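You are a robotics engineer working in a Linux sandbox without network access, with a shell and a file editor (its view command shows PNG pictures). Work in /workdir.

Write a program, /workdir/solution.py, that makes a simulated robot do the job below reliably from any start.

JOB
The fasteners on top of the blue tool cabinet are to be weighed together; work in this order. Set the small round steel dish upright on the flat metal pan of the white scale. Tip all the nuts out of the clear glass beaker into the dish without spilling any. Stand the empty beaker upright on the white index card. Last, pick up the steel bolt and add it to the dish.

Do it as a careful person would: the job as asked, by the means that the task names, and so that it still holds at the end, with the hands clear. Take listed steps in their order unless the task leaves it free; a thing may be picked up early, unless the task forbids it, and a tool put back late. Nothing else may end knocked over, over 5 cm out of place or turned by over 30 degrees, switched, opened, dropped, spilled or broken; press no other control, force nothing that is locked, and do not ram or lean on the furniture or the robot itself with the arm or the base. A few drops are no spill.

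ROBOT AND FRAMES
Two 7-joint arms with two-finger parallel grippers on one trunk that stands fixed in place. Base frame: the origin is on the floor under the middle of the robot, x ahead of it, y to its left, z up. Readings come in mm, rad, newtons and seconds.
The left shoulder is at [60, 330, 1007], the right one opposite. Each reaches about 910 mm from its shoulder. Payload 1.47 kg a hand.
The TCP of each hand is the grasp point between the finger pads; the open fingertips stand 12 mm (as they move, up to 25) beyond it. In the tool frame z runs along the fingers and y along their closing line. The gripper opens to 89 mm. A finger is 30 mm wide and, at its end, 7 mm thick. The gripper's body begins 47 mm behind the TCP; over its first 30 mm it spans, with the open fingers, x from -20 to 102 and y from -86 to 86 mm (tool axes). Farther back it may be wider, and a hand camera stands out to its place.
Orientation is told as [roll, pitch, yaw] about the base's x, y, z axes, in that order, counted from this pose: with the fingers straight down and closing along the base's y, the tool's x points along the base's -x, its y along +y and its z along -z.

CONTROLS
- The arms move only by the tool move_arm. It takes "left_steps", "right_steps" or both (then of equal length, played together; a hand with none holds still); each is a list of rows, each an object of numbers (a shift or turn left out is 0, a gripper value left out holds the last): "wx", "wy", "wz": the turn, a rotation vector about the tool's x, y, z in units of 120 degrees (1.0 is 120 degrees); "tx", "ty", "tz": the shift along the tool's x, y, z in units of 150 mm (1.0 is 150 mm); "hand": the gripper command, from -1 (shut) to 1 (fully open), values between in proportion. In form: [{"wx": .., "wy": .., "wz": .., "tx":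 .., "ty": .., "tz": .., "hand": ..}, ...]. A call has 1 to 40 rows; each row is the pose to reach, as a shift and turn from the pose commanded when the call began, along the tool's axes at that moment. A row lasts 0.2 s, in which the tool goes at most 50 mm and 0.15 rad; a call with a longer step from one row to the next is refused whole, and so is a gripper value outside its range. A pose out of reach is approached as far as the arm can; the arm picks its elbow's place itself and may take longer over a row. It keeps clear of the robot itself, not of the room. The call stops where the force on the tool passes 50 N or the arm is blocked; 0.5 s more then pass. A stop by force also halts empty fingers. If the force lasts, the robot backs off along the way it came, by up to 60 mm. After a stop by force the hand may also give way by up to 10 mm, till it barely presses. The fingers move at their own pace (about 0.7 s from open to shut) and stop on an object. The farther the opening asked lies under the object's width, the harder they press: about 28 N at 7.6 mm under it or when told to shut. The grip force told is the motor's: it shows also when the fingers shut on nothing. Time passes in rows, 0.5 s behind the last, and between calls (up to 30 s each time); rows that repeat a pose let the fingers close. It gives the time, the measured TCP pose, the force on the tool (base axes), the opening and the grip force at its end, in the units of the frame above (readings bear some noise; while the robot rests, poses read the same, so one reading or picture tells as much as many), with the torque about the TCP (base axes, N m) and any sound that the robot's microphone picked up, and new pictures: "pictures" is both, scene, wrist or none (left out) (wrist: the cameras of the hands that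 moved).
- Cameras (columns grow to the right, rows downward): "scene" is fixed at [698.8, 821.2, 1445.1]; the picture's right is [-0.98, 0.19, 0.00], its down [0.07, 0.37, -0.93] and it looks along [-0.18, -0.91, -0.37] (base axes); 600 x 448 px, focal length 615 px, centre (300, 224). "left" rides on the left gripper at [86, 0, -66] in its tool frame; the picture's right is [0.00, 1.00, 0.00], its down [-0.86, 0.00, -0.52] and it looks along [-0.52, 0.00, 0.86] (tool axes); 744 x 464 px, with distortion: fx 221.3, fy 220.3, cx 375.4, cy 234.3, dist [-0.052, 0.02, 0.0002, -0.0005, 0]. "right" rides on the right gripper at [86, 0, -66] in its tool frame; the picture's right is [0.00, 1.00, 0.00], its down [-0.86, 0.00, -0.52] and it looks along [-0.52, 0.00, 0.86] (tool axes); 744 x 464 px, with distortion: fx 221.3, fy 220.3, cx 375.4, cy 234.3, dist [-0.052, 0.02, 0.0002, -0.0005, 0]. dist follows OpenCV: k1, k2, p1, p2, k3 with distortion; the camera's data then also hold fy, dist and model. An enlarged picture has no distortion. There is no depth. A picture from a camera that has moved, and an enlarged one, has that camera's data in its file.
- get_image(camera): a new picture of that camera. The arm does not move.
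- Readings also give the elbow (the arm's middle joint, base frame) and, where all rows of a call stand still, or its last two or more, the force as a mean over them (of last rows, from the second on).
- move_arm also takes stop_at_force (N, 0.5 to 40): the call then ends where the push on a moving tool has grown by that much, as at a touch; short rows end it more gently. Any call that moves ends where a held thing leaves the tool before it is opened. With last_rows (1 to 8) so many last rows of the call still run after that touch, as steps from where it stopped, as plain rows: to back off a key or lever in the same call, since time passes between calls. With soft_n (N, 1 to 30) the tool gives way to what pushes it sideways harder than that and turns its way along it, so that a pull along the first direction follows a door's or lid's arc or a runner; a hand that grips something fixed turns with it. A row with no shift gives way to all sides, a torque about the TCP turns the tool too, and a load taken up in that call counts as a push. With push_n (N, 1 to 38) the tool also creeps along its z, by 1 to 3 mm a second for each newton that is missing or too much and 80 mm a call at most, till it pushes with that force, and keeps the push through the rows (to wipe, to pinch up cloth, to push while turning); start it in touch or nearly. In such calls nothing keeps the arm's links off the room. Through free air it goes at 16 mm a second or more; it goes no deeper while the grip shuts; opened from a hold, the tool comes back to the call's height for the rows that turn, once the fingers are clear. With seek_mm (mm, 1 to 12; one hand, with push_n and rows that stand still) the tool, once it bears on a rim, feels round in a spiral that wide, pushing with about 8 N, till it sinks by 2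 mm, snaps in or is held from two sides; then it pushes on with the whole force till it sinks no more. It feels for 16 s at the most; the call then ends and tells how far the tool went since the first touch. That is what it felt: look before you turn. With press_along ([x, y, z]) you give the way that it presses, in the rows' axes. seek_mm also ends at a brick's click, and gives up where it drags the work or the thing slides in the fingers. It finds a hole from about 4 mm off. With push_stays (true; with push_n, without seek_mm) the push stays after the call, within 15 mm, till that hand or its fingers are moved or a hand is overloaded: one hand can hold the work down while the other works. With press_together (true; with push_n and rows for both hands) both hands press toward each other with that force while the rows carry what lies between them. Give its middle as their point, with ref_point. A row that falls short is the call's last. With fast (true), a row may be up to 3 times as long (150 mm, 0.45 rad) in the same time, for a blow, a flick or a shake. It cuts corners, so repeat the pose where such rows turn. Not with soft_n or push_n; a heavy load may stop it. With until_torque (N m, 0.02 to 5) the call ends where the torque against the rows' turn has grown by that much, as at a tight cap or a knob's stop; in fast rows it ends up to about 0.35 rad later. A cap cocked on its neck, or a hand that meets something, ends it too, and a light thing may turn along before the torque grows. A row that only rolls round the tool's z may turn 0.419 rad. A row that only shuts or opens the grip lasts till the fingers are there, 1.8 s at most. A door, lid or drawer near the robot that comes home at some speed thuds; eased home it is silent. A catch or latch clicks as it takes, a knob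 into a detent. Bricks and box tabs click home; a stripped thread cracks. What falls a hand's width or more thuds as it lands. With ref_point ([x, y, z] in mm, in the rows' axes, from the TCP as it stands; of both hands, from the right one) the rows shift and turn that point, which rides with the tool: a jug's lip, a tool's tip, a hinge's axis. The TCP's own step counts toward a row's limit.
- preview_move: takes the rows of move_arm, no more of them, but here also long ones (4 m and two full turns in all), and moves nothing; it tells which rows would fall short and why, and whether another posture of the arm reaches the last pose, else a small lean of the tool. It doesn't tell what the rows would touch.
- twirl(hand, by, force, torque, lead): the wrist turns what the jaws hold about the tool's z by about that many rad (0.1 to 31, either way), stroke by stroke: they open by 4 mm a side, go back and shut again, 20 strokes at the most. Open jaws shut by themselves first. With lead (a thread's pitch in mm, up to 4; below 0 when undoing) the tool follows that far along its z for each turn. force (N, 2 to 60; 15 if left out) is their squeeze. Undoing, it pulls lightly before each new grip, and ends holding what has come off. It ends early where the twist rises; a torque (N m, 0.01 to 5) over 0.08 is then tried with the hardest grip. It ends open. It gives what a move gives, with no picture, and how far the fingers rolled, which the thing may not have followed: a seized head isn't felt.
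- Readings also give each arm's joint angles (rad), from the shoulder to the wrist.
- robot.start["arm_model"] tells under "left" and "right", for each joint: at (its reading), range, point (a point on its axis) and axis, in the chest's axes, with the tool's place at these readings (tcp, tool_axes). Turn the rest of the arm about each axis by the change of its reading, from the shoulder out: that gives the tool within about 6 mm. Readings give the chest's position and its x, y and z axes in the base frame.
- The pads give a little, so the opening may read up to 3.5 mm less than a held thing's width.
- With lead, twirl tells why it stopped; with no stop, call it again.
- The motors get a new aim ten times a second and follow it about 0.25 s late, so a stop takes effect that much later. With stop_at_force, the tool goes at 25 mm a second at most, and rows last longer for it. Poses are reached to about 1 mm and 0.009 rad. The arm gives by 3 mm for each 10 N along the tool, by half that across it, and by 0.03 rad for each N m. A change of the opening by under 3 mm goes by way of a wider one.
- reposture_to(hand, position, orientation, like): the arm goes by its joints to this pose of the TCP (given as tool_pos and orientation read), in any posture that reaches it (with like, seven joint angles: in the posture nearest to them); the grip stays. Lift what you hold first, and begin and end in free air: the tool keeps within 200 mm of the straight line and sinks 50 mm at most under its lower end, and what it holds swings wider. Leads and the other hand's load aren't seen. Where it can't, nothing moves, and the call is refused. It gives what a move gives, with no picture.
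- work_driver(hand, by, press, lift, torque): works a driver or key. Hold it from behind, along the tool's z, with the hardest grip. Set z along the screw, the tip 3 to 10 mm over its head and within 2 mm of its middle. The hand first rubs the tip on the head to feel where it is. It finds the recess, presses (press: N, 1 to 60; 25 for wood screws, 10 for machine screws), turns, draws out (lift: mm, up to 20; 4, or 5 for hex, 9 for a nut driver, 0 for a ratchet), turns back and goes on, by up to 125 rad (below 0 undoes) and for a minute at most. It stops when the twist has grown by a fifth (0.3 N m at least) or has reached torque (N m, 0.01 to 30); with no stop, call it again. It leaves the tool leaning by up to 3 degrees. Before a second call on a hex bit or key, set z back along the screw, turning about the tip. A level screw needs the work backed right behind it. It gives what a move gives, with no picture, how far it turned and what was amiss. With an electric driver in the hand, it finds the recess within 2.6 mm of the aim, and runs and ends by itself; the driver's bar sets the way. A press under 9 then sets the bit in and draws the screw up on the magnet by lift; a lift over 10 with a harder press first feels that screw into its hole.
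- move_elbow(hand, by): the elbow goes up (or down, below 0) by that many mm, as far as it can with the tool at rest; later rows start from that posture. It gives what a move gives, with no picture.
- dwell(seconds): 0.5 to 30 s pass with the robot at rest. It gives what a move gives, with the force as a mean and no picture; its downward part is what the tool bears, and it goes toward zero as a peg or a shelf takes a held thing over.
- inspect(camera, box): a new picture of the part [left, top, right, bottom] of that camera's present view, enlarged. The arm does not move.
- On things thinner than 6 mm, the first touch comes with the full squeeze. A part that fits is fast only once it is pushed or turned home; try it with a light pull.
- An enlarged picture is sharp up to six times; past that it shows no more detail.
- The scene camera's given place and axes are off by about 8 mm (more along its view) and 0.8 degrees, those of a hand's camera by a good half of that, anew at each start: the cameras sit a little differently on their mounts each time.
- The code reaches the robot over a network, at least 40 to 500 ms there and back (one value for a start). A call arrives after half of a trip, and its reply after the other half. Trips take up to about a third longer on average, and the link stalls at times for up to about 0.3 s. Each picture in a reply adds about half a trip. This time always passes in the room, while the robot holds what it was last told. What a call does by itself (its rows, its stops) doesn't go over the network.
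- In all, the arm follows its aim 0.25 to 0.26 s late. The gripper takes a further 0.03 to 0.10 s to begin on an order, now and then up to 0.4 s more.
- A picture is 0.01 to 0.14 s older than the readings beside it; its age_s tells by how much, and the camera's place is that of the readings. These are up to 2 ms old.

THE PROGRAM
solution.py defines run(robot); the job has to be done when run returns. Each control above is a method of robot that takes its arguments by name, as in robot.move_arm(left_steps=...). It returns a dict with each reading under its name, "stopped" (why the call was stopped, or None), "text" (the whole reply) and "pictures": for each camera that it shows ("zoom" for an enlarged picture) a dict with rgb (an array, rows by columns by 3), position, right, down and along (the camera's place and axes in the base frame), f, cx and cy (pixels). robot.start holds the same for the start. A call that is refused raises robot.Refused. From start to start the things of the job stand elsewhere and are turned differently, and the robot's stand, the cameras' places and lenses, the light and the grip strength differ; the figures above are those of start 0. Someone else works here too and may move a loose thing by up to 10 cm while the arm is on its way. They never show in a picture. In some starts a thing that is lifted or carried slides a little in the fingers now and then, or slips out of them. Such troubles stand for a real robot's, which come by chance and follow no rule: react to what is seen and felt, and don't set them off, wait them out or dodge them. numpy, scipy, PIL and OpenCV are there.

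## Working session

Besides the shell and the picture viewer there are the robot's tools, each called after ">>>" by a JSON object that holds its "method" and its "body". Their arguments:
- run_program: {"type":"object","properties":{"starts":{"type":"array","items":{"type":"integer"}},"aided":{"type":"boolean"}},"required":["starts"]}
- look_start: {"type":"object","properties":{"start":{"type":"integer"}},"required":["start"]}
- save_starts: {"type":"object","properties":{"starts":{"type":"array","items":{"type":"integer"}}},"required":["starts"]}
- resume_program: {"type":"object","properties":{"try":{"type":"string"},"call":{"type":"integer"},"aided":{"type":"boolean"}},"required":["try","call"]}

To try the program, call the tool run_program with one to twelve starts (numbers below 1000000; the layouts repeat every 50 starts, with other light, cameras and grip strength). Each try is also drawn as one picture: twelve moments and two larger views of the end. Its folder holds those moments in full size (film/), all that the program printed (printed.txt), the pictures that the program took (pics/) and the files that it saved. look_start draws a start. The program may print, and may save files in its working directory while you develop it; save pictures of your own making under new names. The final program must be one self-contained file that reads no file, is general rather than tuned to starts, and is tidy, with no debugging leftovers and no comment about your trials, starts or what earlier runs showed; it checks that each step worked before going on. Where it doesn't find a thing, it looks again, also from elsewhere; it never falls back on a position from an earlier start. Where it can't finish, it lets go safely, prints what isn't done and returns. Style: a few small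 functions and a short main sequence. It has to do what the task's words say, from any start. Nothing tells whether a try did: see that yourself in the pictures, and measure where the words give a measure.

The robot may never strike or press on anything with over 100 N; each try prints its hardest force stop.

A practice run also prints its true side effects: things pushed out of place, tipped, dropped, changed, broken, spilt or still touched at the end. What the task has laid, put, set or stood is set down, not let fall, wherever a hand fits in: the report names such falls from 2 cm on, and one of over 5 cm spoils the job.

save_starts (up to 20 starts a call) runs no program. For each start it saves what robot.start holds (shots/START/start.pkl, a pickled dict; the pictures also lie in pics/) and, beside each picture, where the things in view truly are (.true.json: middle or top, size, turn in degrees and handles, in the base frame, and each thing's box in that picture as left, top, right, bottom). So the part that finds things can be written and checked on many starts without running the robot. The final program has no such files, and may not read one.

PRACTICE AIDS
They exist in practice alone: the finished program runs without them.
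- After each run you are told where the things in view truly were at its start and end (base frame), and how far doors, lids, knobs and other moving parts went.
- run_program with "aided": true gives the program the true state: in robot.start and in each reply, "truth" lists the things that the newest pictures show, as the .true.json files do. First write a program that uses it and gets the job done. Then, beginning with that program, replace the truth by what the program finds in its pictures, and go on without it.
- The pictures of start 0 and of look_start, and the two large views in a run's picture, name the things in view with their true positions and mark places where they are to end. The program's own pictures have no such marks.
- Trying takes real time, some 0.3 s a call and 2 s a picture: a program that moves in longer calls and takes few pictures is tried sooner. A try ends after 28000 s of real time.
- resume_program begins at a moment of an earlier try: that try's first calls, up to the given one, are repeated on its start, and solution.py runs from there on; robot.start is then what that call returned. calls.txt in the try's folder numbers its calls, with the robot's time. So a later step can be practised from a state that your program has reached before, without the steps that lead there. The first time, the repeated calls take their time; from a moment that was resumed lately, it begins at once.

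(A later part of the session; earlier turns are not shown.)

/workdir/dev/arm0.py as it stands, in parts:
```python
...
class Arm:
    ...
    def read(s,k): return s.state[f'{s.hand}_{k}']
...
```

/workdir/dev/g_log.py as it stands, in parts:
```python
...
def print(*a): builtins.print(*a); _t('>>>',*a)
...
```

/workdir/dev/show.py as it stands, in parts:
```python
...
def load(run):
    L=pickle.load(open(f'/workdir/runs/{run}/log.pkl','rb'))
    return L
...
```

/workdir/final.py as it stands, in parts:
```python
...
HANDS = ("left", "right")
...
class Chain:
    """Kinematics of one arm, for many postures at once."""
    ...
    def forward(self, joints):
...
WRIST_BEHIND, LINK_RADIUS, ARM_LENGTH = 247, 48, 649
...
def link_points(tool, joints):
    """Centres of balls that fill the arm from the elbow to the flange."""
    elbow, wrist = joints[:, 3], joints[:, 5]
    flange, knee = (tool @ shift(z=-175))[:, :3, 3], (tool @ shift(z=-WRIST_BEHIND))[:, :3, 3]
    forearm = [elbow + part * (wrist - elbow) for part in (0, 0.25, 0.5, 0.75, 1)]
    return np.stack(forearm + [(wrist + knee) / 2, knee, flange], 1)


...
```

```bash
cd /workdir && cat parts/d_vision.py
```

```text
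# ---------------------------------------------------------------- pictures

CAMERA_SPREAD, FAINT_EDGE = (3, 3, 5, 0.4, 0.4, 0.4), 0.012


def sample(image, pixels):
    """The image's values at pixels; zero outside it."""
    flat = np.nan_to_num(pixels, nan=-9).astype(np.float32).reshape(-1, pixels.shape[-2], 2)
    return cv2.remap(image, flat, None, cv2.INTER_LINEAR).reshape(pixels.shape[:-1] + image.shape[2:])


def blur(image, sigma):
    return cv2.GaussianBlur(image, (0, 0), sigma)


def nudge(values):
    """The pose of a shift and a rotation vector in degrees."""
    return shift(*np.moveaxis(values[..., :3], -1, 0)) @ turn(values[..., 3:], 1.0)


def gripper_hulls(width):
    """Convex pieces, in tool axes, of what a hand's camera sees of its own gripper."""
    tip, hulls = fingertip(width), [grid((-24, 32), (-52, 52), (-47, -60))]
    for side in (-1, 1):
        hulls.append(grid((-16, 16), side * (width / 2 + np.array([0, 9])), (tip - 2, tip - 42)))
        hulls.append(np.vstack([grid((-17, 17), side * (width / 2 + np.array([0, 25])), (tip - 37, tip - 56)),
                                grid((-17, 17), side * np.array([15, 60]), [-72])]))
    return hulls


class Picture:
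    """An undistorted picture from a hand's camera, whose told pose is off by the hand's correction.

    free marks what is not hidden; edges holds the doubled direction of the edges, whatever their contrast.
    """

    def __init__(self, data, correction, hidden):
        self.rgb, self.focal, self.centre = data["rgb"], data["f"], np.array([data["cx"], data["cy"]])
        axes = Rotation.from_matrix(np.transpose([data["right"], data["down"], data["along"]]))
        self.told, self.correction = shift(*data["position"]) @ turn(axes.as_rotvec(True), 1.0), correction
        self.free = np.ones(self.rgb.shape[:2], np.float32)
        self.free = self.without(hidden)
        gray = blur(self.rgb.mean(2, dtype=np.float32), 0.7) + 15
        dx, dy = (cv2.Sobel(gray, -1, *order, scale=1 / 8) for order in ((1, 0), (0, 1)))
        energy = blur(dx * dx + dy * dy, 1)
        energy += 2 * np.median(energy) + (FAINT_EDGE * blur(gray, 3)) ** 2
        self.edges = blur(np.dstack([dx * dx - dy * dy, 2 * dx * dy]), 1) / energy[..., None]

    @property
    def pose(self):
        return self.told @ self.correction

    def project(self, points):
        local = carry(np.linalg.inv(self.pose), points)
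        return self.centre + self.focal * local[..., :2] / np.where(local[..., 2:] > 5, local[..., 2:], np.nan)

    def without(self, hulls):
        """The free part of the picture, less the silhouettes of the convex hulls."""
        free = self.free.copy()
        for pixels in map(self.project, hulls):
            pixels = np.clip(pixels[np.isfinite(pixels[:, 0])], -9999, 9999).astype(np.int32)
            if len(pixels):
                cv2.fillConvexPoly(free, cv2.convexHull(pixels), 0)
                cv2.polylines(free, [cv2.convexHull(pixels)], True, 0, 5)
        return free


def matched_rays(pictures):
    """For each two pictures, the rays to the features that both show."""
    sift, features = cv2.SIFT_create(1500, contrastThreshold=0.01, enable_precise_upscale=True), []
    for picture in pictures:
        spots, looks = sift.detectAndCompute(picture.rgb, np.uint8(picture.free))
        if len(spots) > 10:
            rays = (np.array([spot.pt for spot in spots]) - picture.centre) / picture.focal
            features.append((picture, np.c_[rays, np.ones(len(rays))], np.sqrt(looks / looks.sum(1, keepdims=True))))
    for (a, rays_a, looks_a), (b, rays_b, looks_b) in combinations(features, 2):
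        sure = [best for best, second in cv2.BFMatcher().knnMatch(looks_a, looks_b, 2)
                if best.distance < 0.75 * second.distance]
        if sure and distance(a.told, b.told) > 40:
            yield a, b, rays_a[[match.queryIdx for match in sure]], rays_b[[match.trainIdx for match in sure]]


def ray_misses(a, b, rays_a, rays_b):
    """By how many pixels the matched rays of two pictures miss each other."""
    relative = np.linalg.inv(a.pose) @ b.pose
    essential = np.cross(relative[:3, 3], relative[:3, :3].T).T
    lines_a, lines_b = rays_b @ essential.T, rays_a @ essential
    slopes = np.hstack([lines_a[:, :2] / a.focal, lines_b[:, :2] / b.focal])
    return (rays_a * lines_a).sum(1) / np.linalg.norm(slopes, axis=1)


def calibrate(pictures, corrections):
    """Set the cameras' corrections such that the rays to matched features meet."""
    def misses(values, pairs):
        for correction, change in zip(corrections, nudge(values.reshape(-1, 6) * CAMERA_SPREAD)):
            correction[:] = change
        return np.concatenate([0.3 * values] + [ray_misses(*pair) for pair in pairs])

    matches, values = list(matched_rays(pictures)), np.zeros(6 * len(corrections))
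    for limit in (12, 2, 1):
        near = [np.abs(ray_misses(*pair)) < limit for pair in matches]
        pairs = [(a, b, rays_a[keep], rays_b[keep]) for (a, b, rays_a, rays_b), keep in zip(matches, near)]
        values = least_squares(misses, values, args=(pairs,), loss="soft_l1", f_scale=0.3).x
        misses(values, [])


# ---------------------------------------------------------------- outlines
# An outline is a pair of point sets: points on a thing's edges, and the same a little farther along them.

def ring(radius, height, count):
    angles = np.arange(count) * 360 / count
    return np.stack([turn(Z, angles + ahead)[:, :3, 0] * radius + Z * height for ahead in (0, 1)])


def line(start, end, count):
    parts = np.linspace(0.08, 0.92, count)[:, None]
    return np.stack([start + (parts + ahead) * np.subtract(end, start) for ahead in (0, 0.005)])


def rectangle(middle, size, count):
    corners = np.array([(-1, -1, 0), (1, -1, 0), (1, 1, 0), (-1, 1, 0)]) * (*size, 0) / 2 + middle
    return np.hstack([line(corners[k - 1], corners[k], count) for k in range(4)])


OUTLINES = {
    "cabinet": np.hstack([rectangle((0, 0, 10), CABINET, 25), rectangle((0, 0, 12), np.subtract(CABINET, 18), 25)]),
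    "pan": np.hstack([rectangle((0, 0, -2), PAN, 12), rectangle((150, -40, -15), (31, 110), 3),
                      line((177, -129, -17), (177, 129, -17), 12)]),
    "dish": np.hstack([ring(74.7, 41.5, 56), ring(63.5, 12, 28)]),
    "beaker": np.hstack([ring(34.4, 94, 48), ring(33.1, -1, 24)]),
    "card": rectangle((0, 0, 2), CARD, 12),
    "bolt": np.hstack([line((-24, side, 9), (24, side, 9), 10) for side in (-5, 5)]),
    "nut": np.hstack([ring(4.5, 11, 14), ring(9.3, 11, 14)])}


def agreement(pictures, outline, poses, slack=0.3):
    """For each pose, how well the outline lies on the pictures' edges, give or take slack pixels; 1 at best."""
    total = seen = 0
    for picture in pictures:
        pixels, ahead = (picture.project(carry(poses, points)) for points in outline)
        x, y = np.moveaxis(np.nan_to_num(ahead - pixels, nan=1), -1, 0)
        edges, free = sample(blur(picture.edges, slack), pixels), sample(picture.free, pixels)
        across = (edges[..., 0] * (y * y - x * x) - edges[..., 1] * 2 * x * y) / (x * x + y * y + 1e-9)
        total, seen = total + (free * across).mean(-1), seen + free.mean(-1)
    return total / np.maximum(seen, 0.6 * len(pictures) ** 0.7)


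def settle(pictures, outline, pose, spread, count=200):
    """The score and pose of the outline's best fit near pose; spread tells how far it may be shifted and turned."""
    values = RANDOM.normal(size=(5 * count, 6))
    for slack in (3, 2, 1.5, 1, 1, 1):
        scores = agreement(pictures, outline, pose @ nudge(values * spread), slack) - 0.002 * (values ** 2).sum(1)
        best = values[np.argsort(-scores)[:count // 10]]
        values = RANDOM.multivariate_normal(best.mean(0), 1.5 * np.cov(best.T), count)
    pose = pose @ nudge(best.mean(0) * spread)
    return agreement(pictures, outline, pose[None])[0], pose


# ---------------------------------------------------------------- patches
# A patch is a rectangle that stands out from its border in a view from straight above.

def inside(points, pose, size):
    return (np.abs((points - pose[:3, 3]) @ pose[:3, :2]) < np.divide(size, 2)).all(-1)


def lattice(centre, reach, step):
    """A square of level points round the place of centre."""
    steps = np.arange(-(reach // step), reach // step + 1) * step
    return grid(steps, steps, [0]).reshape(len(steps), -1, 3) + centre[:3, 3]


def top_view(pictures, points, patch, hulls, wanted, known):
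    """The pictures' joint verdict, from -1 to 1, on whether each wanted point belongs to the patch.

    Hidden points of the known place count neither way, lest a half hidden patch seem to have moved.
    """
    total = seen = np.zeros(points.shape[:2], np.float32)
    for picture in pictures:
        pixels = picture.project(points)
        free = (sample(picture.without(hulls), pixels) > 0.99) & wanted
        if free.any():
            light = np.log(sample(picture.rgb, pixels) + np.float32(15))
            total, seen = total + free * np.clip(patch.verdict(light, free), -1, 1), seen + free
    unseen = patch.unseen * (known is None or ~inside(points, known, patch.size))
    return np.where(seen > 0, total / np.maximum(seen, 1), np.float32(unseen))


def mat_not_rim(light, free):
    colour = light[..., 2] - light[..., 0]
    blue = np.clip((colour - np.median(colour[free]) - 0.1) / 0.2, 0, 1)
    dark = np.clip((np.percentile(light[free], 70) - 0.6 - light.mean(-1)) / 0.3, 0, 1)
    return (1 - blue) * dark - blue


def lighter_than_mat(by):
    """Goes by the red channel, in which the cabinet's blue rim is as dark as the mat."""
    return lambda light, free: (light[..., 0] - np.percentile(light[..., 0][free], 20) - by) / 0.2


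def rougher_than_pan(light, free):
    gray, weight = light.mean(-1), np.float32(free)
    smooth = blur(gray * weight, 2) / (blur(weight, 2) + 1e-6)
    return blur(np.abs(gray - smooth) * weight, 1) / 0.05 - 1


Patch = namedtuple("Patch", "size border height step verdict unseen")
PATCHES = {
    "cabinet": Patch(np.subtract(CABINET, 20), 10, CABINET_LIP, 6, mat_not_rim, 0),
    "pan": Patch((290, 262), 20, 50, 5, lighter_than_mat(0.5), 0),
    "card": Patch(CARD, 8, 2, 3, lighter_than_mat(0.8), 0),
    "bolt": Patch((BOLT_LENGTH, 11), 7, 12, 2, lighter_than_mat(0.45), -0.6),
    "bolt on pan": Patch((60, 18), 7, 9, 2, rougher_than_pan, -0.6)}


def best_patch(field, points, patch, yaws):
    """The score and pose of the rectangle that best holds the field's high values, with low ones along its border."""
    step = points[1, 0, 0] - points[0, 0, 0]
    local, best = lattice(np.eye(4), np.hypot(*patch.size) / 2 + 1.5 * patch.border, step), (-1, None)
    for yaw in yaws:
        beyond = (np.abs(local @ turn(Z, yaw)[:3, :2]) - np.divide(patch.size, 2)).max(-1)
        core, wide = (np.clip(0.5 - (beyond - margin) / step, 0, 1) for margin in (0, patch.border))
        kernel = (core / core.sum() - (wide - core) / (wide - core).sum()) / 2
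        scores = cv2.filter2D(field, -1, kernel, borderType=cv2.BORDER_CONSTANT)
        peak = np.unravel_index(scores.argmax(), scores.shape)
        if scores[peak] > best[0]:
            best = scores[peak], shift(*points[peak]) @ turn(Z, yaw)
    return best


def find_patch(patch, pictures, near, reach, hulls=(), ground=None, known=None):
    """The score and pose of the patch on the level of near, within the rectangle ground; coarsely, then finely."""
    radius = np.hypot(*patch.size) / 2 + patch.border
    yaw_step, pose = np.degrees(2 * patch.step / radius), near @ shift(z=patch.height)
    for step, yaws in ((patch.step, np.arange(-90, 90, yaw_step)), (patch.step / 2, np.linspace(-1, 1, 9) * yaw_step)):
        points = lattice(pose, reach + radius, step)
        wanted = ground is None or inside(points, *ground)
        field = top_view(pictures, points, patch, hulls, wanted, known)
        score, pose = best_patch(field, points, patch, heading(pose[:3, 0]) + yaws)
        reach = 10 * patch.step
    return score, pose @ shift(z=-patch.height)


# ---------------------------------------------------------------- finding the things

def slab(size, heights):
    return grid(*np.outer(size, np.linspace(-0.5, 0.5, 12)), heights)


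# Points whose convex hull holds the thing; enough of them that some may lie behind a camera.
# The scale's body is narrower than its pan and stands on feet.
HULLS = {"dish": np.vstack([ring(DISH_RADIUS + 4, height, 16)[0] for height in (0, DISH_HEIGHT)]),
         "beaker": np.vstack([ring(BEAKER_RADIUS + 3, height, 16)[0] for height in (0, BEAKER_HEIGHT)]),
         "card": slab(np.add(CARD, 6), (0, 2)),
         "pan": np.vstack([slab(np.add(SCALE, 6), (0, -20)), slab(np.add(SCALE, -12), [-61])]) + X * PAN_TO_SCALE}


def hulls_of(world, *names):
    return [carry(world[name], HULLS[name]) for name in names if name in world]


def mat_of(world):
    return world["cabinet"], np.subtract(CABINET, 22)


def first(pair):
    return pair[0]


def sweep(pictures, outline, poses, slack):
    """The score and the one of many poses at which the outline fits best."""
    scores = np.concatenate([agreement(pictures, outline, part, slack) for part in np.array_split(poses, 4)])
    return scores.max(), poses[scores.argmax()]


def disc(radius, step, yaws=(0,)):
    """Level poses that fill a circle, each with all the yaws."""
    spots = lattice(np.eye(4), radius, step).reshape(-1, 3)
    return (shift(*spots[np.linalg.norm(spots, axis=1) <= radius].T)[:, None] @ turn(Z, yaws)).reshape(-1, 4, 4)


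def footholds(world, near, reach, step):
    """Upright poses round near, on the mat or on the pan."""
    spots = lattice(raised(near, MAT), reach, step).reshape(-1, 3)
    spots = spots[inside(spots, world["cabinet"], np.subtract(CABINET, 60))]
    spots[inside(spots, world["pan"], PAN), 2] += PAN_HEIGHT
    return shift(*spots.T)


def seek_cabinet(pictures, world, near, reach):
    score, pose = find_patch(PATCHES["cabinet"], pictures, near, reach)
    pose = pose @ turn(Z, 180.0 * (pose[:2, 0] @ pose[:2, 3] < 0))
    return score, settle(pictures, OUTLINES["cabinet"], pose, (4, 4, 0, 0, 0, 0.5))[1]


def seek_pan(pictures, world, near, reach):
    """The scale is nearly square, so the pan may lie towards any of its sides."""
    body = find_patch(PATCHES["pan"], pictures, raised(near, MAT), reach, (), mat_of(world))[1]
    yaws = np.add.outer((0, 90, 180, 270), np.arange(-12, 13, 3)).ravel()
    poses = body @ disc(60, 6, yaws) @ shift(-PAN_TO_SCALE, 0, PAN_HEIGHT)
    pose = sweep(pictures, OUTLINES["pan"][:, ::2], poses, 3)[1]
    return settle(pictures, OUTLINES["pan"], pose, (4, 4, 0, 0, 0, 1.5), 100)


def seek_round(name, pictures, world, near, reach):
    pose = sweep(pictures, OUTLINES[name][:, ::2], footholds(world, near, reach, 2 + reach / 130), 1.5)[1]
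    return settle(pictures, OUTLINES[name], pose, (2, 2, 0, 0, 0, 0), 100)


def seek_card(pictures, world, near, reach):
    patch = find_patch(PATCHES["card"], pictures, near, reach, hulls_of(world, "pan", "dish"), mat_of(world))[1]
    poses = [patch, world["card"]] if "card" in world else [patch]
    return max((settle(pictures, OUTLINES["card"], pose, (2, 2, 0, 0, 0, 1.5), 100) for pose in poses), key=first)


def seek_bolt(pictures, world, near, reach):
    """On the mat, or on the pan if it has fallen there; against the steel it scores lower."""
    hulls, pan = hulls_of(world, "dish", "beaker"), (world["pan"], np.subtract(PAN, 16))
    score, pose = find_patch(PATCHES["bolt on pan"], pictures, raised(near, MAT + PAN_HEIGHT), reach, hulls, pan)
    hulls += hulls_of(world, "pan", "card")
    on_mat = find_patch(PATCHES["bolt"], pictures, raised(near, MAT), reach, hulls, mat_of(world), world.get("bolt"))
    return max(on_mat, (1.6 * score, pose), key=first)


# For each thing the way to seek it, and the least score that counts as a find.
SEEKERS = {"cabinet": (seek_cabinet, 0.3), "pan": (seek_pan, 0.72), "dish": (partial(seek_round, "dish"), 0.5),
           "beaker": (partial(seek_round, "beaker"), 0.36), "card": (seek_card, 0.55), "bolt": (seek_bolt, 0.4)}


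def find(name, pictures, world, near, reach):
    """Seek the thing within reach of near and enter its pose in world; tells whether it was found."""
    seek, least = SEEKERS[name]
    score, pose = seek(pictures, world, near, reach)
    if score > least:
        world[name] = pose
    return score > least


def see_hold(picture, name, tool, hold):
    """The hold in which the picture shows the thing, which may have sagged between the pads; None if it shows none."""
    spread = {"dish": (5, 3, 5, 3, 7, 3), "beaker": (5, 1, 5, 1, 7, 1)}[name]
    outline, down = carry(np.linalg.inv(hold), OUTLINES[name]), tool[:3, 1] * tool[2, 1] - Z
    fits = [settle([picture], outline, shift(*sag * down) @ tool, spread, 400) for sag in range(0, 50, 12)]
    score, seeming = max(fits, key=first)
    return hold @ np.linalg.inv(seeming) @ tool if score > 0.55 else None


def shows_nut(picture, beaker):
    """Whether a nut lies on the bottom of the beaker."""
    return sweep([picture], OUTLINES["nut"], beaker @ disc(26, 1), 0.5)[0] > 0.56


def shows_stray_nut(pictures, world):
    """Whether a nut lies beside the dish, on the pan or on the mat."""
    views = [copy(picture) for picture in pictures]
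    for view in views:
        view.free = view.without(hulls_of(world, "dish", "beaker", "card"))
    return sweep(views, OUTLINES["nut"], footholds(world, world["dish"], 260, 2), 0.5)[0] > 0.5


def shows_bolt(pictures, dish):
    """Whether the bolt lies in the dish."""
    poses = disc(39, 1.5, np.arange(0, 180, 6))
    fits = np.linalg.norm(carry(poses, np.outer((-24, 24), X)), axis=-1).max(1) < 54
    return sweep(pictures, OUTLINES["bolt"], dish @ shift(z=DISH_FLOOR + 2) @ poses[fits], 1)[0] > 0.68
```

```bash
cd /workdir && cat dev/tr.sh; cat dev/h_drop.py; cat dev/mk.sh; cat runs/034_start48/printed.txt | head -60; wc -l runs/034_start48/trace.txt runs/034_start21/trace.txt; cat runs/034_start21/printed.txt | head -40
```

```text
# compact trace: sh dev/tr.sh RUN [from-call] [to-call]
awk -v a=${2:-0} -v b=${3:-9999} '/^#/{n=substr($1,2)+0} n>=a&&n<=b' runs/$1/trace.txt | grep -v "survey/views\|~ nuts\| pic[0-9]" | sed 's/ q \[[^]]*\]//; s/\.0\([],]\)/\1/g; s/ t=[0-9.]*$//; s/set_dish_on_scale/dish/; s/stand_beaker_on_card/stand/; s/^      /  /' | cut -c1-150

# ---- development only: the bolt is let go beside the scale several times, and has to be taken up again
_add=add_bolt; TRIALS=[3]; ROUNDS=30; _rng=np.random.default_rng()
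def add_bolt(cell):
    w=cell.world; loc=np.linalg.inv(w['pan'])@w['bolt']
    builtins.print('bolt at',loc[:2,3].round(0).tolist(),'yaw %.0f'%(heading(loc[:3,0])%180),'x %.0f'%w['bolt'][0,3],end=' ')
    if TRIALS[0]<=0: return _add(cell)
    arm=pick_up(cell,'bolt',INTO_DISH); arm.carry_along(w,INTO_DISH)
    builtins.print('HELD',arm.hand,arm.handling.opening,'slant %.0f'%np.degrees(np.arccos(-arm.hold[2,2])),'width',arm.width)
    for k in range(12):
        spot=raised(w['pan']@shift(_rng.uniform(-70,110),-135-_rng.uniform(7,24))@turn(Z,_rng.uniform(-15,15)),MAT)
        def legs(flip,height,tip,roll):
            final=spot@shift(z=height)@turn(Y,-tip)@turn(X,roll)@turn(Z,180.*(flip>0))@arm.hold
            return [Leg([carried(final,arm.hold),final],arm.width+8,['bolt'],height/2+(tip/8)**2+(roll/20)**2)]
        r=search(lambda *p: judge(arm.chain,np.repeat(arm.joints,len(p[0]),0),legs(*p),w),((-1,1),(8,80),(0,30),(-40,50)))
        if r: break
    else: raise Lost('no drop')
    a,b=(g[0] for g in legs(*r[1][:,None])[0].goals)
    arm.move(a); arm.move(b,speed=25,feel=True); arm.grip(arm.width+8); arm.move(a); TRIALS[0]-=1
    raise Trouble('let go from %.0f'%r[1][1])
NEEDS[add_bolt]=THINGS
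_pk=pick_up; _NO=[0]
def pick_up(cell,name,*routes):
    try: arm=_pk(cell,name,*routes); _NO[0]=0; return arm
    except Trouble:
        _NO[0]+=1
        if _NO[0]>=5: raise Lost('five misses')
        raise
    finally:
        if name=='bolt' and TRIALS[0]<=0: builtins.print('last',[(a.hand,a.handling.opening,a.width) for a in cell.arms if a.load],end=' ')
cd /workdir
cat parts/a_geometry.py parts/b_plan.py parts/c_paths.py parts/d_vision.py parts/e_arm.py parts/f_job.py > final.py
if [ "$1" = final ]; then cp final.py solution.py; else cat final.py dev/g_log.py > solution.py; fi
python3 -m pyflakes final.py 2>/dev/null; python3 -c "import ast;ast.parse(open('solution.py').read())"; wc final.py; awk 'length>120' final.py
bolt at [-254.0, -69.0] yaw 93 x 454 HELD left 78 slant 5 width 58.1
Looking again: let go from 79
bolt at [-25.0, -190.0] yaw 73 x 684 HELD right 28 slant 30 width 9.7
Looking again: let go from 8
bolt at [92.0, -152.0] yaw 180 x 800 Looking again: no hand has a clear way to the bolt
bolt at [92.0, -152.0] yaw 180 x 800 Looking again: the bolt had to be raked out first
185 free_hands/rise None ['right hand out of reach, approached as far as the arm can: row 5 (row 5: the arm is stretched; short by 16.0 mm and 0.0 rad)']
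Looking again: the right hand fell short of its goal
186 free_hands/rise None ['right hand out of reach, approached as far as the arm can: row 1 (row 1: the arm is stretched; short by 12.0 mm and 0.0 rad)']
Looking again: the right hand fell short of its goal
187 free_hands/rise None ['right hand out of reach, approached as far as the arm can: row 1 (row 1: the arm is stretched; short by 9.0 mm and 0.0 rad)']
Looking again: the right hand fell short of its goal
188 free_hands/rise None ['right hand out of reach, approached as far as the arm can: row 1 (row 1: the arm is stretched; short by 6.0 mm and 0.0 rad)']
Looking again: the right hand fell short of its goal
bolt at [90.0, -151.0] yaw 180 x 799 Looking again: no hand has a clear way to the bolt
bolt at [90.0, -151.0] yaw 180 x 798 Looking again: the bolt had to be raked out first
bolt at [86.0, -148.0] yaw 3 x 794 Giving up: five misses
Not done: add bolt
   467 runs/034_start48/trace.txt
   717 runs/034_start21/trace.txt
  1184 total
bolt at [-99.0, -434.0] yaw 28 x 616 HELD right 28 slant 28 width 9.8
Looking again: let go from 8
bolt at [-55.0, -148.0] yaw 6 x 659 Looking again: the bolt is not to be seen where it should be
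bolt at [-97.0, -177.0] yaw 7 x 617 HELD left 28 slant 20 width 9.3
Looking again: let go from 80
bolt at [-29.0, -177.0] yaw 146 x 685 Looking again: the bolt is not between the fingers
bolt at [-29.0, -177.0] yaw 147 x 685 Looking again: the bolt is not between the fingers
Looking again: stopped in row 3 (left hand): the held thing left the tool; the commanded pose is now the measured one
bolt at [-30.0, -178.0] yaw 143 x 684 Looking again: the bolt is not between the fingers
bolt at [-30.0, -180.0] yaw 145 x 684 HELD right 78 slant 45 width 57.5
Looking again: let go from 38
bolt at [-6.0, -161.0] yaw 169 x 708 last [('right', 78, 57.3)] Looking again: the dish is not to be seen where it should be
bolt at [-11.0, -164.0] yaw 161 x 703 last [('right', 78, 57.9)] Looking again: the dish is not to be seen where it should be
bolt at [-39.0, -188.0] yaw 158 x 675 last [('right', 78, 6.3)] 
```

```bash
cd /workdir && grep -n "not between\|left the tool" runs/034_start21/trace.txt | head; sh dev/tr.sh 034_start21 | awk '/^#/{n=substr($1,2)+0} n>=175&&n<=240' | head -150
```

```text
337:>>> Looking again: the bolt is not between the fingers
386:>>> Looking again: the bolt is not between the fingers
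387:#223 421.9 free_hands/rise l [677.2, 13.8, 1020.5] F [-1.2, 0.7, 1.4] w 0.4 q [0.1, 0.6, 0.6, 1.4, -0.6, 1.0, 0.2] STOPPED stopped in row 3 (left hand): the held thing left the tool; the commanded pose is now the measured one 
388:>>> Looking again: stopped in row 3 (left hand): the held thing left the tool; the commanded pose is now the measured one
436:>>> Looking again: the bolt is not between the fingers
#181 352.3 add_bolt/pick_up/pick_up/bring/take_posture r [249.5, -507.3, 1206.8] F [-0.7, 0.4, 0.6] w 77.6  
#182 355.8 add_bolt/pick_up/pick_up/bring/take_posture l [520.3, 87.3, 1180.1] F [-0.6, 0.2, 0.6] w 17.1  
#183 358.0 add_bolt/pick_up/pick_up/approach l [651.4, 17.7, 1076.8] F [0.4, -0.4, -1.3] w 27.5  
  find bolt n=1 0.74 [684, 17, 960] yaw -34 err 3 
#185 360.7 add_bolt/pick_up/pick_up/approach l [662, 15.3, 1043.9] F [-0.4, -1, 0.2] w 27.5  
  find bolt n=1 0.72 [683, 17, 960] yaw -33 err 4 
#187 362.8 add_bolt/pick_up/pick_up/approach l [671.1, 14.2, 1017.8] F [-0.7, -0.6, 0.3] w 27.5  
  find bolt n=1 0.74 [683, 17, 960] yaw -33 err 4 
#189 364.6 add_bolt/pick_up/pick_up/approach l [678, 13.8, 999.8] F [0.5, -0.8, 0.3] w 27.5  
#190 365.9 add_bolt/pick_up/pick_up/approach/feel_for_bolt l [678.2, 13.4, 996.9] F [0.4, -0.3, -1.2] w 27.5 TOUCH 
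#191 366.7 add_bolt/pick_up/pick_up/approach/feel_for_bolt l [677.4, 13.8, 998.1] F [0.5, -0.3, 0.5] w 27.5  
#192 367.9 add_bolt/pick_up/pick_up/grip l [677.3, 14, 998] F [-0.1, 0, 0.2] w 0.0  
>>> Looking again: the bolt is not between the fingers
#193 371.7 free_hands/rise l [523.9, 92, 1181.2] F [0.1, -0.2, 0.6] w 0.0  
  find pan n=8 0.85 [714, 193, 1030] yaw 0 err 3 
  find dish n=8 0.75 [712, 190, 1030] yaw 0 err 2 
  find beaker n=8 0.61 [517, -77, 960] yaw 0 err 2 
  find card n=8 0.91 [518, -76, 960] yaw -13 err 0 
  find bolt n=8 0.72 [685, 16, 960] yaw -33 err 2 
  plan bolt 28 y=330 cost 114 z [0.34, 0.18, -0.92] [[175, 14]] skew -0 edge 0
  plan bolt 78 y=330 None
  plan bolt 0 y=330 cost 356 z [0.31, 0.49, -0.81] [] skew -32 edge 70
  plan bolt 28 y=-330 cost 145 z [0.42, 0.19, -0.89] [[160, 22]] skew -0 edge 0
  plan bolt 78 y=-330 cost 122 z [-0.01, 0.71, -0.71] [[-180, 15]] skew 1 edge 2
  plan bolt 0 y=-330 cost 321 z [-0.07, 0.51, -0.86] [] skew 8 edge 82
#211 404.9 add_bolt/pick_up/pick_up/bring/take_posture r [250.5, -506.9, 1207.3] F [1.2, 0.3, 0] w 77.6  
#212 407.2 add_bolt/pick_up/pick_up/bring/take_posture l [518.2, 85.4, 1179.2] F [1.2, -0.4, -0.6] w 0.0  
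#213 409.8 add_bolt/pick_up/pick_up/approach l [645.7, 13.4, 1078.9] F [-0.2, 0.4, -0.1] w 27.7  
  find bolt n=1 0.74 [685, 16, 960] yaw -32 err 2 
#215 413.1 add_bolt/pick_up/pick_up/approach l [660.8, 12.9, 1041.9] F [0, -0.5, -0.2] w 27.7  
  find bolt n=1 0.75 [683, 17, 960] yaw -33 err 4 
#217 415.1 add_bolt/pick_up/pick_up/approach l [668.6, 13.4, 1018.1] F [-0.8, 0.7, 0.8] w 27.7  
  find bolt n=1 0.73 [683, 17, 960] yaw -33 err 4 
#219 416.8 add_bolt/pick_up/pick_up/approach l [675.9, 14.3, 999.2] F [-0.9, 0.3, -0.3] w 27.7  
#220 418.6 add_bolt/pick_up/pick_up/approach/feel_for_bolt l [677.3, 12.6, 994.1] F [1.2, 0.6, -0.5] w 27.7 TOUCH 
#221 419.4 add_bolt/pick_up/pick_up/approach/feel_for_bolt l [676.6, 13.2, 995.4] F [0.9, -0.2, -1.1] w 27.7  
#222 420.8 add_bolt/pick_up/pick_up/grip l [676.3, 12.7, 997.6] F [0, 0, 2.4] w 0.4  
>>> Looking again: the bolt is not between the fingers
#223 421.9 free_hands/rise l [677.2, 13.8, 1020.5] F [-1.2, 0.7, 1.4] w 0.4 STOPPED stopped in row 3 (left hand): the held thing left the tool; the co
>>> Looking again: stopped in row 3 (left hand): the held thing left the tool; the commanded pose is now the measured one
#224 425.5 free_hands/rise l [523.2, 91.6, 1175.7] F [-0.2, 0.7, -0.1] w 0.4  
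  find pan n=8 0.85 [713, 193, 1030] yaw 0 err 3 
  find dish n=8 0.76 [712, 189, 1030] yaw 0 err 1 
  find beaker n=8 0.61 [517, -77, 960] yaw 0 err 2 
  find card n=8 0.91 [518, -76, 960] yaw -13 err 0 
  find bolt n=8 0.71 [684, 15, 960] yaw -37 err 2 
  plan bolt 28 y=330 cost 117 z [0.31, 0.13, -0.94] [[149, 7]] skew -0 edge 0
  plan bolt 78 y=330 None
  plan bolt 0 y=330 cost 348 z [0.28, 0.61, -0.74] [] skew -25 edge 70
  plan bolt 28 y=-330 None
  plan bolt 78 y=-330 cost 138 z [-0.04, 0.67, -0.74] [[-180, 10]] skew 3 edge 5
  plan bolt 0 y=-330 cost 317 z [-0.34, 0.62, -0.71] [] skew 29 edge 88
```

```bash
cd /workdir && grep -n "dish is not to be seen" -B8 runs/034_start21/trace.txt | cut -c1-200; ls runs/034_start21/pics | wc -l; cat dev/show.py; cat dev/g_log.py
```

```text
544-#322 600.6 add_bolt/add_bolt/pick_up/pick_up/grip r [708.3, 24.3, 986.2] F [-0.1, -0.7, -0.5] w 57.3 q [0.2, 0.7, 0.2, 1.3, 0.7, 0.9, -1.4]  
545-#323 603.3 add_bolt/add_bolt/pick_up/pick_up r [708.3, 25.5, 1111.5] F [0.0, 0.1, -1.3] w 57.3 q [0.2, 0.7, 0.2, 0.9, 0.6, 1.2, -1.2]  
546-      ~ bolt [710, 33, 1094] yaw 165.0 tilt 0
547-#324 605.7 add_bolt/add_bolt/carry_along r [703.4, 182.1, 1140.0] F [0.3, 0.5, -0.8] w 57.3 q [0.9, 0.7, -0.3, 1.2, 0.4, 0.2, -0.3]  
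548-      ~ bolt [714, 190, 1126] yaw 124.0 tilt 19
549-      ~ nuts [[722, 155, 1053], [718, 136, 1049], [738, 158, 1049], [705, 166, 1049]]
550-#325 pic110 add_bolt/add_bolt right f=212
551-      find dish n=1 0.43 [714.0, 186.0, 1030.0] yaw 0 err 3 NOT FOUND t=0.1
552:>>> Looking again: the dish is not to be seen where it should be
--
610-#364 673.1 add_bolt/add_bolt/pick_up/pick_up/grip r [702.6, 23.1, 986.0] F [0.5, 0.5, 0.9] w 57.9 q [0.6, 0.7, -0.4, 1.3, 1.1, 1.1, -1.5]  
611-#365 676.5 add_bolt/add_bolt/pick_up/pick_up r [701.6, 22.9, 1113.5] F [0.9, 0.6, 0.8] w 57.9 q [0.6, 0.7, -0.5, 1.0, 1.0, 1.3, -1.3]  
612-      ~ bolt [702, 27, 1096] yaw 162.0 tilt 61
613-#366 679.4 add_bolt/add_bolt/carry_along r [706.8, 185.4, 1138.2] F [-0.4, 0.0, -0.4] w 57.9 q [1.2, 0.9, -1.0, 1.0, 0.7, 0.5, 0.2]  
614-      ~ bolt [714, 190, 1122] yaw 103.0 tilt 74
615-      ~ nuts [[722, 155, 1053], [705, 166, 1049]]
616-#367 pic122 add_bolt/add_bolt right f=212
617-      find dish n=1 0.48 [712.0, 188.0, 1030.0] yaw 0 err 0 NOT FOUND t=0.1
618:>>> Looking again: the dish is not to be seen where it should be
294
import sys,pickle,cv2,numpy as np
def load(run):
    L=pickle.load(open(f'/workdir/runs/{run}/log.pkl','rb'))
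    return L
def rgb(e):
    r=e['pic']['rgb']
    return r if r.ndim==3 else cv2.imdecode(r,1)
def sheet(ims,cols,w,out='/tmp/m.png',labels=None):
    ims=[cv2.resize(i,(w,int(i.shape[0]*w/i.shape[1])),interpolation=cv2.INTER_AREA) for i in ims]
    h=max(i.shape[0] for i in ims)
    S=np.zeros((h*((len(ims)+cols-1)//cols),w*cols,3),np.uint8)
    for k,i in enumerate(ims):
        i=i.copy()
        if labels: cv2.putText(i,labels[k],(3,14),0,0.45,(255,255,0),1)
        S[h*(k//cols):h*(k//cols)+i.shape[0],w*(k%cols):w*(k%cols+1)]=i
    cv2.imwrite(out,S[...,::-1])
if __name__=='__main__':
    L=load(sys.argv[1]); idx=eval(sys.argv[4])
    sheet([rgb(L[i]) for i in idx],int(sys.argv[2]),int(sys.argv[3]),labels=[f"{i} {L[i]['cam'][0]} {L[i]['tag'][:30]} {rgb(L[i]).shape[:2]}" for i in idx])

# ======== development only ========
import pickle
np.set_printoptions(precision=1,suppress=True,linewidth=220)
LOG=[]; TRUTH={}; SEEN=set()
import builtins
_TR=open('trace.txt','w')
def _t(*a): builtins.print(*a,file=_TR,flush=True)
def print(*a): builtins.print(*a); _t('>>>',*a)
NAMES={'steel parts dish':'dish','lab beaker':'beaker','card':'card','bolt':'bolt','bench scale pan':'pan'}
def _truth(r):
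    nuts=[]
    for t in r.get('truth') or []:
        n=NAMES.get(t['name'])
        if t['name']=='nut': nuts.append([int(v) for v in t['centre']])
        if n:
            c=t.get('centre') or t['top']; o=TRUTH.get(n)
            if o and (np.linalg.norm(np.subtract(c,o.get('centre') or o['top']))>2.5 or abs(t.get('tilt',0)-o.get('tilt',0))>2): _t('      ~',n,[int(v) for v in c],'yaw',t['yaw'],'tilt',t.get('tilt'))
            TRUTH[n]=t
    if nuts and nuts!=TRUTH.get('nuts'):
        TRUTH['nuts']=nuts
        if r.get('pictures'): _t('      ~ nuts',nuts)
class _Spy:
    def __init__(s,robot): s._r=robot; s.start=robot.start; s.Refused=robot.Refused; s.n=0; s.last=dict(robot.start); _truth(robot.start)
    def __getattr__(s,k):
        f=getattr(s._r,k)
        def g(**kw):
            import sys
            fr=sys._getframe(1); names=[]
            while fr and fr.f_code.co_name!='run': names.append(fr.f_code.co_name); fr=fr.f_back
            tag='/'.join(n for n in names[::-1] if n not in('call','work_round','<listcomp>','<genexpr>','move','look'))
            s.n+=1
            try: r=f(**kw)
            except s.Refused as ex:
                _t(f'#{s.n} {tag} REFUSED {ex}',{a:b for a,b in kw.items() if 'steps' not in a}); builtins.print('refused',tag); s.n-=1; raise
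            s.last.update(r)
            h=kw.get('hand') or kw.get('camera') or ('left' if 'left_steps' in kw else 'right')
            if k in('inspect','get_image'):
                p=list(r['pictures'].values())[0]
                pose=shift(*s.last[h+'_tool_pos']) if h!='scene' else np.eye(4)
                if h!='scene': pose[:3,:3]=Rotation.from_euler('xyz',s.last[h+'_orientation']).as_matrix(); pose=pose@FINGERS_DOWN
                _truth(r)
                LOG.append(dict(call=s.n,tag=tag,cam=h,pic=p,tool=pose,w=s.last.get(h+'_gripper_width'),truth=dict(TRUTH),clock=s.last['clock']))
                _t(f"#{s.n} pic{len(LOG)-1} {tag} {h} f={p['f']:.0f}")
            else:
                extra=[l for l in r['text'].split('\n') if not l.startswith(('left_','right_','chest','clock','left joints','right joints','stopped in row','stops so far'))]
                extra=[l for l in extra if not l.startswith('hardest') or l not in SEEN]; SEEN.update(extra)
                st=r['stopped'] and ('TOUCH' if 'as much as was asked' in r['stopped'] else 'STOPPED '+r['stopped'])
                _t(f"#{s.n} {r.get('clock')} {tag} {h[0]} {r.get(h+'_tool_pos')} F {r.get(h+'_contact_force')} w {r.get(h+'_gripper_width')} q {np.round(r.get(h+'_joint angles',[]),1).tolist()} {st or ''} {extra or ''}")
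                if st and st!='TOUCH' and 'left the tool' not in st or extra and not st: builtins.print(s.n,tag,st,extra)
                _truth(r)
            return r
        return g
_find=find
def find(name,pictures,world,near,reach):
    import time; t0=time.time(); msg=''; ok=False; w0=dict(world)
    seek,least=SEEKERS[name]
    score,pose=seek(pictures,world,near,reach); ok=score>least
    msg+=f' {score:.2f} {pose[:3,3].round(0).tolist()} yaw {heading(pose[:3,0]):.0f}'
    if ok: world[name]=pose
    t=TRUTH.get(name); err=''
    if t: err=' err %.0f'%np.hypot(*(pose[:2,3]-(t.get('centre') or t['top'])[:2]))
    LOG[-1].setdefault('finds',[]).append(dict(name=name,n=len(pictures),world=w0,near=near,reach=reach,score=score,pose=pose,ok=ok,corr=pictures[-1].correction.copy()))
    _t(f'      find {name} n={len(pictures)}{msg}{err} {"" if ok else "NOT FOUND"} t={time.time()-t0:.1f}')
    return ok
_settle=settle
_ALL=[]
def settle(*a,**k):
    r=_settle(*a,**k); _ALL.append(r[0]); return r
_see=see_hold
def see_hold(picture,name,tool,hold):
    _ALL.clear(); h0=_see(picture,name,tool,hold); h=hold if h0 is None else h0; P=tool@np.linalg.inv(h)
    LOG[-1]['hold']=(name,hold,h,max(_ALL),picture.correction.copy())
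    _t(f'      hold {name} {max(_ALL):.2f} change {gap(hold,h)[0].round(0).tolist()} {np.degrees(gap(hold,h)[1]).round(0).tolist()} foot {P[:3,3].round(0).tolist()} tilt {np.degrees(np.arccos(min(P[2,2],1))):.0f}')
    return h0
_sweep=sweep
def sweep(*a):
    global _SW
    _SW=_sweep(*a); return _SW
_sn,_sb=shows_nut,shows_bolt
def shows_nut(*a):
    r=_sn(*a); _t(f'      nut {_SW[0]:.2f}'); return r
def shows_bolt(*a):
    r=_sb(*a); _t(f'      indish {_SW[0]:.2f} n={len(a[0])}'); return r
_pp=plan_pick
def plan_pick(chain,joints,world,handling,routes,tried):
    p=_pp(chain,joints,world,handling,routes,tried); name=handling.name
    LOG[-1].setdefault('plans',[]).append(dict(name=name,world=dict(world),joints=joints,y=chain.shoulder[1]))
    _t(f'      plan {name} {handling.opening} y={chain.shoulder[1]:.0f}',p and f'cost {p.cost:.0f} z {p.hold[:3,2].round(2).tolist()} {[v.round(0).tolist() for v in p.variants.values()]} skew {(heading(p.hold[:3,1])+45)%90-45:.0f} edge {distance(p.entry,p.aim):.0f}')
    return p
_run=run
def run(robot):
    try: _run(_Spy(robot))
    finally:
        if TRUTH.get('dish'):
            c=TRUTH['dish']['centre']; _t('END nuts',[[int(np.hypot(n[0]-c[0],n[1]-c[1])),n[2]] for n in TRUTH.get('nuts',[])])
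        for e in LOG: e['pic']=dict(e['pic'],rgb=cv2.imencode('.png',e['pic']['rgb'])[1])
        pickle.dump({k:robot.start[k] for k in ('arm_model','chest position')},open('model.pkl','wb'))
        pickle.dump(LOG,open('log.pkl','wb'))
```

```bash
cd /workdir && python3 dev/show.py 034_start21 2 700 "[110,122]"; sed -n 552,575p runs/034_start21/trace.txt | cut -c1-170; sed -n 618,640p runs/034_start21/trace.txt | cut -c1-170
```

```text
>>> Looking again: the dish is not to be seen where it should be
#326 606.8 free_hands/grip r [703.7, 181.3, 1140.4] F [0.5, -0.1, -1.4] w 57.3 q [0.9, 0.7, -0.3, 1.2, 0.4, 0.2, -0.3]  
#327 607.6 free_hands r [703.7, 181.3, 1140.3] F [0.0, 0.0, -0.3] w 57.3 q [0.9, 0.7, -0.3, 1.2, 0.4, 0.2, -0.3]  
#328 608.5 free_hands r [702.8, 182.7, 1137.9] F [0.1, 0.0, -0.8] w 57.3 q [0.9, 0.7, -0.2, 1.2, 0.4, 0.2, -0.3]  
#329 612.7 free_hands/set_down r [707.0, 25.1, 1110.9] F [0.1, 0.6, -0.5] w 57.3 q [0.2, 0.7, 0.2, 0.9, 0.6, 1.1, -1.2]  
      ~ bolt [709, 32, 1093] yaw 165.0 tilt 0
#330 616.8 free_hands/set_down r [708.0, 23.7, 1036.1] F [-1.4, -1.1, 0.4] w 57.3 q [0.2, 0.7, 0.2, 1.2, 0.6, 1.0, -1.3] TOUCH 
      ~ bolt [710, 31, 1018] yaw 165.0 tilt 0
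#331 617.9 free_hands/set_down/grip r [707.7, 24.3, 1036.4] F [0.0, 0.1, -0.4] w 78.5 q [0.2, 0.7, 0.2, 1.2, 0.7, 1.0, -1.3]  
      ~ bolt [702, 28, 968] yaw 162.0 tilt 60
#332 618.8 free_hands/set_down r [709.1, 23.6, 1043.3] F [0.2, -1.3, 0.0] w 78.5 q [0.2, 0.7, 0.2, 1.2, 0.6, 1.0, -1.3]  
#333 621.8 free_hands/rise r [515.1, -80.9, 1179.5] F [0.5, 0.5, 0.2] w 78.5 q [0.1, -0.2, 0.2, 1.8, 0.8, 1.2, -1.4]  
#334 624.4 survey/views/bring/take_posture r [248.6, -507.2, 1206.5] F [-0.4, 0.1, 0.1] w 78.5 q [-0.7, -0.8, -0.0, 2.1, -0.0, 1.6, 0.0]  
#335 627.1 survey/views/bring/take_posture l [540.0, 166.3, 1246.5] F [0.2, -0.2, 0.0] w 0.0 q [0.2, -0.1, -0.1, 1.5, 0.4, 1.4, -0.1]  
#336 pic111 survey/views left f=212
#337 629.9 survey/views/bring/take_posture l [422.0, 135.1, 1193.4] F [-0.4, 0.3, 1.1] w 0.0 q [0.5, -0.8, 0.0, 2.4, 0.0, 0.7, -0.0]  
#338 pic112 survey/views left f=212
#339 632.2 survey/views/bring/take_posture l [442.7, 19.5, 1280.7] F [-0.2, 0.4, 0.7] w 0.0 q [0.7, -0.1, 0.1, 1.4, -0.4, 1.5, 0.1]  
#340 pic113 survey/views left f=212
#341 634.6 survey/views/bring/take_posture l [566.7, 56.1, 1211.8] F [0.1, 0.1, 0.5] w 0.0 q [0.5, 0.2, -0.0, 1.1, 0.0, 1.5, -0.0]  
#342 pic114 survey/views left f=212
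#343 637.1 survey/views/bring/take_posture l [248.2, 505.7, 1207.7] F [0.2, 0.4, -0.2] w 0.0 q [-0.7, -0.9, -0.0, 2.1, -0.0, 1.6, 0.0]  
#344 639.6 survey/views/bring/take_posture r [461.5, 20.3, 1244.7] F [-0.1, -0.3, 0.2] w 78.5 q [0.7, -0.0, 0.2, 1.4, -0.4, 1.4, 0.1]  
#345 pic115 survey/views right f=212
>>> Looking again: the dish is not to be seen where it should be
#368 680.5 free_hands/grip r [706.6, 186.2, 1138.1] F [0.1, 0.1, 0.4] w 57.9 q [1.2, 0.9, -1.0, 1.0, 0.7, 0.5, 0.2]  
#369 681.3 free_hands r [706.6, 186.2, 1138.1] F [-0.1, -0.6, 0.1] w 57.9 q [1.2, 0.9, -1.0, 1.0, 0.7, 0.5, 0.2]  
#370 682.2 free_hands r [705.0, 184.1, 1137.0] F [0.1, -0.5, -0.2] w 57.9 q [1.2, 0.9, -1.0, 1.0, 0.7, 0.5, 0.2]  
#371 685.6 free_hands/set_down r [703.2, 22.7, 1113.0] F [-1.4, 1.0, -0.8] w 57.9 q [0.6, 0.7, -0.4, 1.0, 1.0, 1.2, -1.3]  
      ~ bolt [704, 27, 1095] yaw 162.0 tilt 61
#372 689.7 free_hands/set_down r [703.3, 22.7, 1034.6] F [0.3, -1.9, -1.3] w 57.9 q [0.6, 0.7, -0.4, 1.2, 1.1, 1.1, -1.4] TOUCH 
      ~ bolt [704, 27, 1017] yaw 162.0 tilt 60
#373 690.9 free_hands/set_down/grip r [703.0, 23.7, 1035.9] F [0.8, -0.4, -0.3] w 78.0 q [0.6, 0.7, -0.4, 1.2, 1.1, 1.1, -1.4]  
      ~ bolt [675, 6, 967] yaw 152.0 tilt 60
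#374 692.1 free_hands/set_down r [702.3, 22.3, 1043.2] F [0.5, 0.2, -1.1] w 78.0 q [0.6, 0.6, -0.4, 1.2, 1.1, 1.1, -1.4]  
#375 695.1 free_hands/rise r [514.5, -79.7, 1180.2] F [0.1, 0.2, 0.2] w 78.0 q [0.8, -0.2, -0.5, 1.9, 0.6, 1.1, -1.2]  
#376 697.7 survey/views/bring/take_posture r [249.6, -506.7, 1207.3] F [0.2, 0.2, -0.4] w 78.0 q [-0.7, -0.9, -0.0, 2.1, -0.0, 1.6, 0.0]  
#377 699.6 survey/views/bring/take_posture l [539.1, 163.0, 1247.0] F [0.2, -0.1, 0.1] w 0.0 q [0.3, -0.1, -0.1, 1.5, 0.4, 1.4, -0.1]  
      ~ nuts [[722, 155, 1053], [718, 136, 1049], [738, 158, 1049], [705, 166, 1049]]
#378 pic123 survey/views left f=212
#379 702.5 survey/views/bring/take_posture l [421.9, 135.2, 1193.6] F [0.0, -0.3, -0.2] w 0.0 q [0.5, -0.8, 0.0, 2.4, 0.0, 0.7, -0.0]  
#380 pic124 survey/views left f=212
#381 704.8 survey/views/bring/take_posture l [442.7, 18.6, 1280.4] F [-0.3, -0.8, 0.1] w 0.0 q [0.7, -0.1, 0.2, 1.4, -0.4, 1.5, 0.1]  
#382 pic125 survey/views left f=212
#383 706.6 survey/views/bring/take_posture l [568.1, 56.8, 1210.8] F [-0.4, 0.5, 0.2] w 0.0 q [0.5, 0.2, -0.0, 1.1, 0.0, 1.5, 0.0]  
#384 pic126 survey/views left f=212
#385 709.1 survey/views/bring/take_posture l [249.5, 506.5, 1207.1] F [-0.1, -0.2, 0.0] w 0.0 q [-0.7, -0.8, -0.0, 2.1, -0.0, 1.6, 0.0]  
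```

View /tmp/m.png

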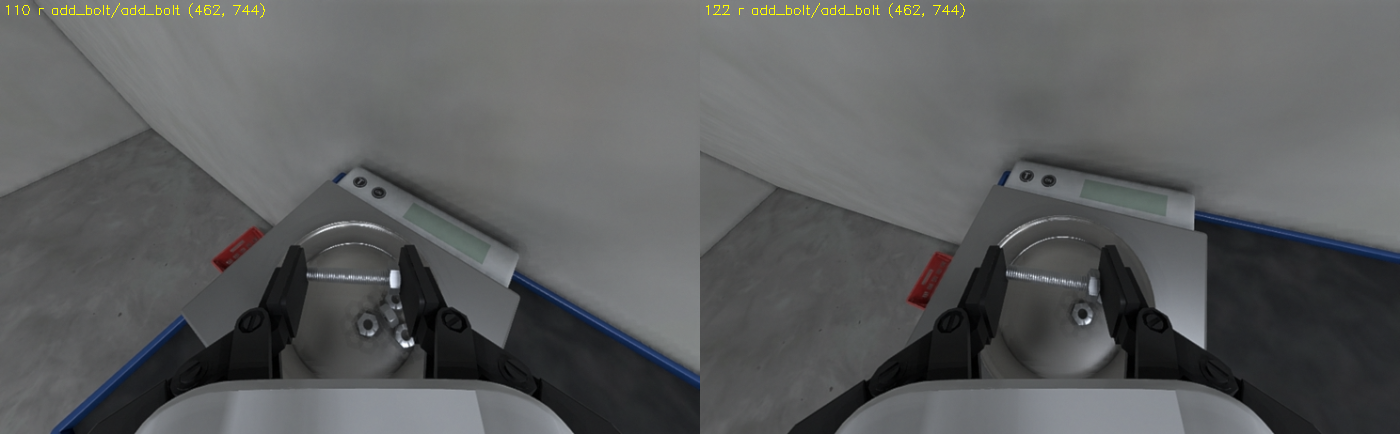

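```bash
cd /workdir && ls shots | head -3; ls runs/034_start28/ runs/034_start28/film | head -40; cat > dev/armview.py <<'E'
import pickle,sys,cv2,numpy as np
exec(open('/workdir/final.py').read())
ims=[]
for s in sys.argv[1:]:
    st=pickle.load(open(f'/workdir/shots/{s}/start.pkl','rb'))
    p=st['pictures']['scene']; K=2
    im=cv2.resize(p['rgb'],None,fx=K,fy=K,interpolation=cv2.INTER_CUBIC)
    R=np.array([p['right'],p['down'],p['along']])
    for h in HANDS:
        ch=Chain(st,h); t,pts,ax=ch.forward(np.array([st[h+'_joint angles']]))
        for c in link_points(t,pts)[0]:
            l=R@(c-p['position']); u=(np.array([p['cx'],p['cy']])+p['f']*l[:2]/l[2])*K
            cv2.circle(im,tuple(u.astype(int).tolist()),int(K*p['f']*LINK_RADIUS/l[2]),(255,0,0) if h=='left' else (0,255,0),1)
        print(h,pts[0].round(0).tolist(),ax[0].round(2).tolist())
    ims.append(im)
cv2.imwrite('/tmp/m.png',np.hstack(ims)[...,::-1])
E
python3 dev/armview.py 0
```

```text
0
1
10
runs/034_start28/:
calls.txt
film
film.png
log.pkl
model.pkl
pics
printed.txt
solution.py
trace.txt

runs/034_start28/film:
00_0s.png
01_24s.png
02_55s.png
03_86s.png
04_114s.png
05_148s.png
06_204s.png
07_255s.png
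08_318s.png
09_403s.png
10_503s.png
11_592s.png
left [[60.0, 330.0, 1007.0], [60.0, 330.0, 1007.0], [20.0, 366.0, 1295.0], [56.0, 330.0, 1305.0], [258.0, 128.0, 1510.0], [258.0, 128.0, 1510.0], [311.0, 74.0, 1413.0]] [[0.0, 0.0, -1.0], [0.67, 0.74, 0.0], [0.14, -0.12, -0.98], [0.7, 0.71, 0.01], [-0.65, 0.65, -0.39], [0.71, 0.71, 0.0], [-0.0, 0.0, 1.0]]
right [[60.0, -330.0, 1007.0], [60.0, -330.0, 1007.0], [22.0, -483.0, 1254.0], [55.0, -451.0, 1279.0], [261.0, -284.0, 1510.0], [261.0, -284.0, 1510.0], [315.0, -231.0, 1413.0]] [[0.0, 0.0, 1.0], [-0.97, 0.24, 0.0], [-0.13, -0.52, 0.84], [-0.76, 0.59, 0.25], [0.63, 0.61, 0.48], [-0.69, 0.72, -0.0], [-0.0, -0.0, -1.0]]
```

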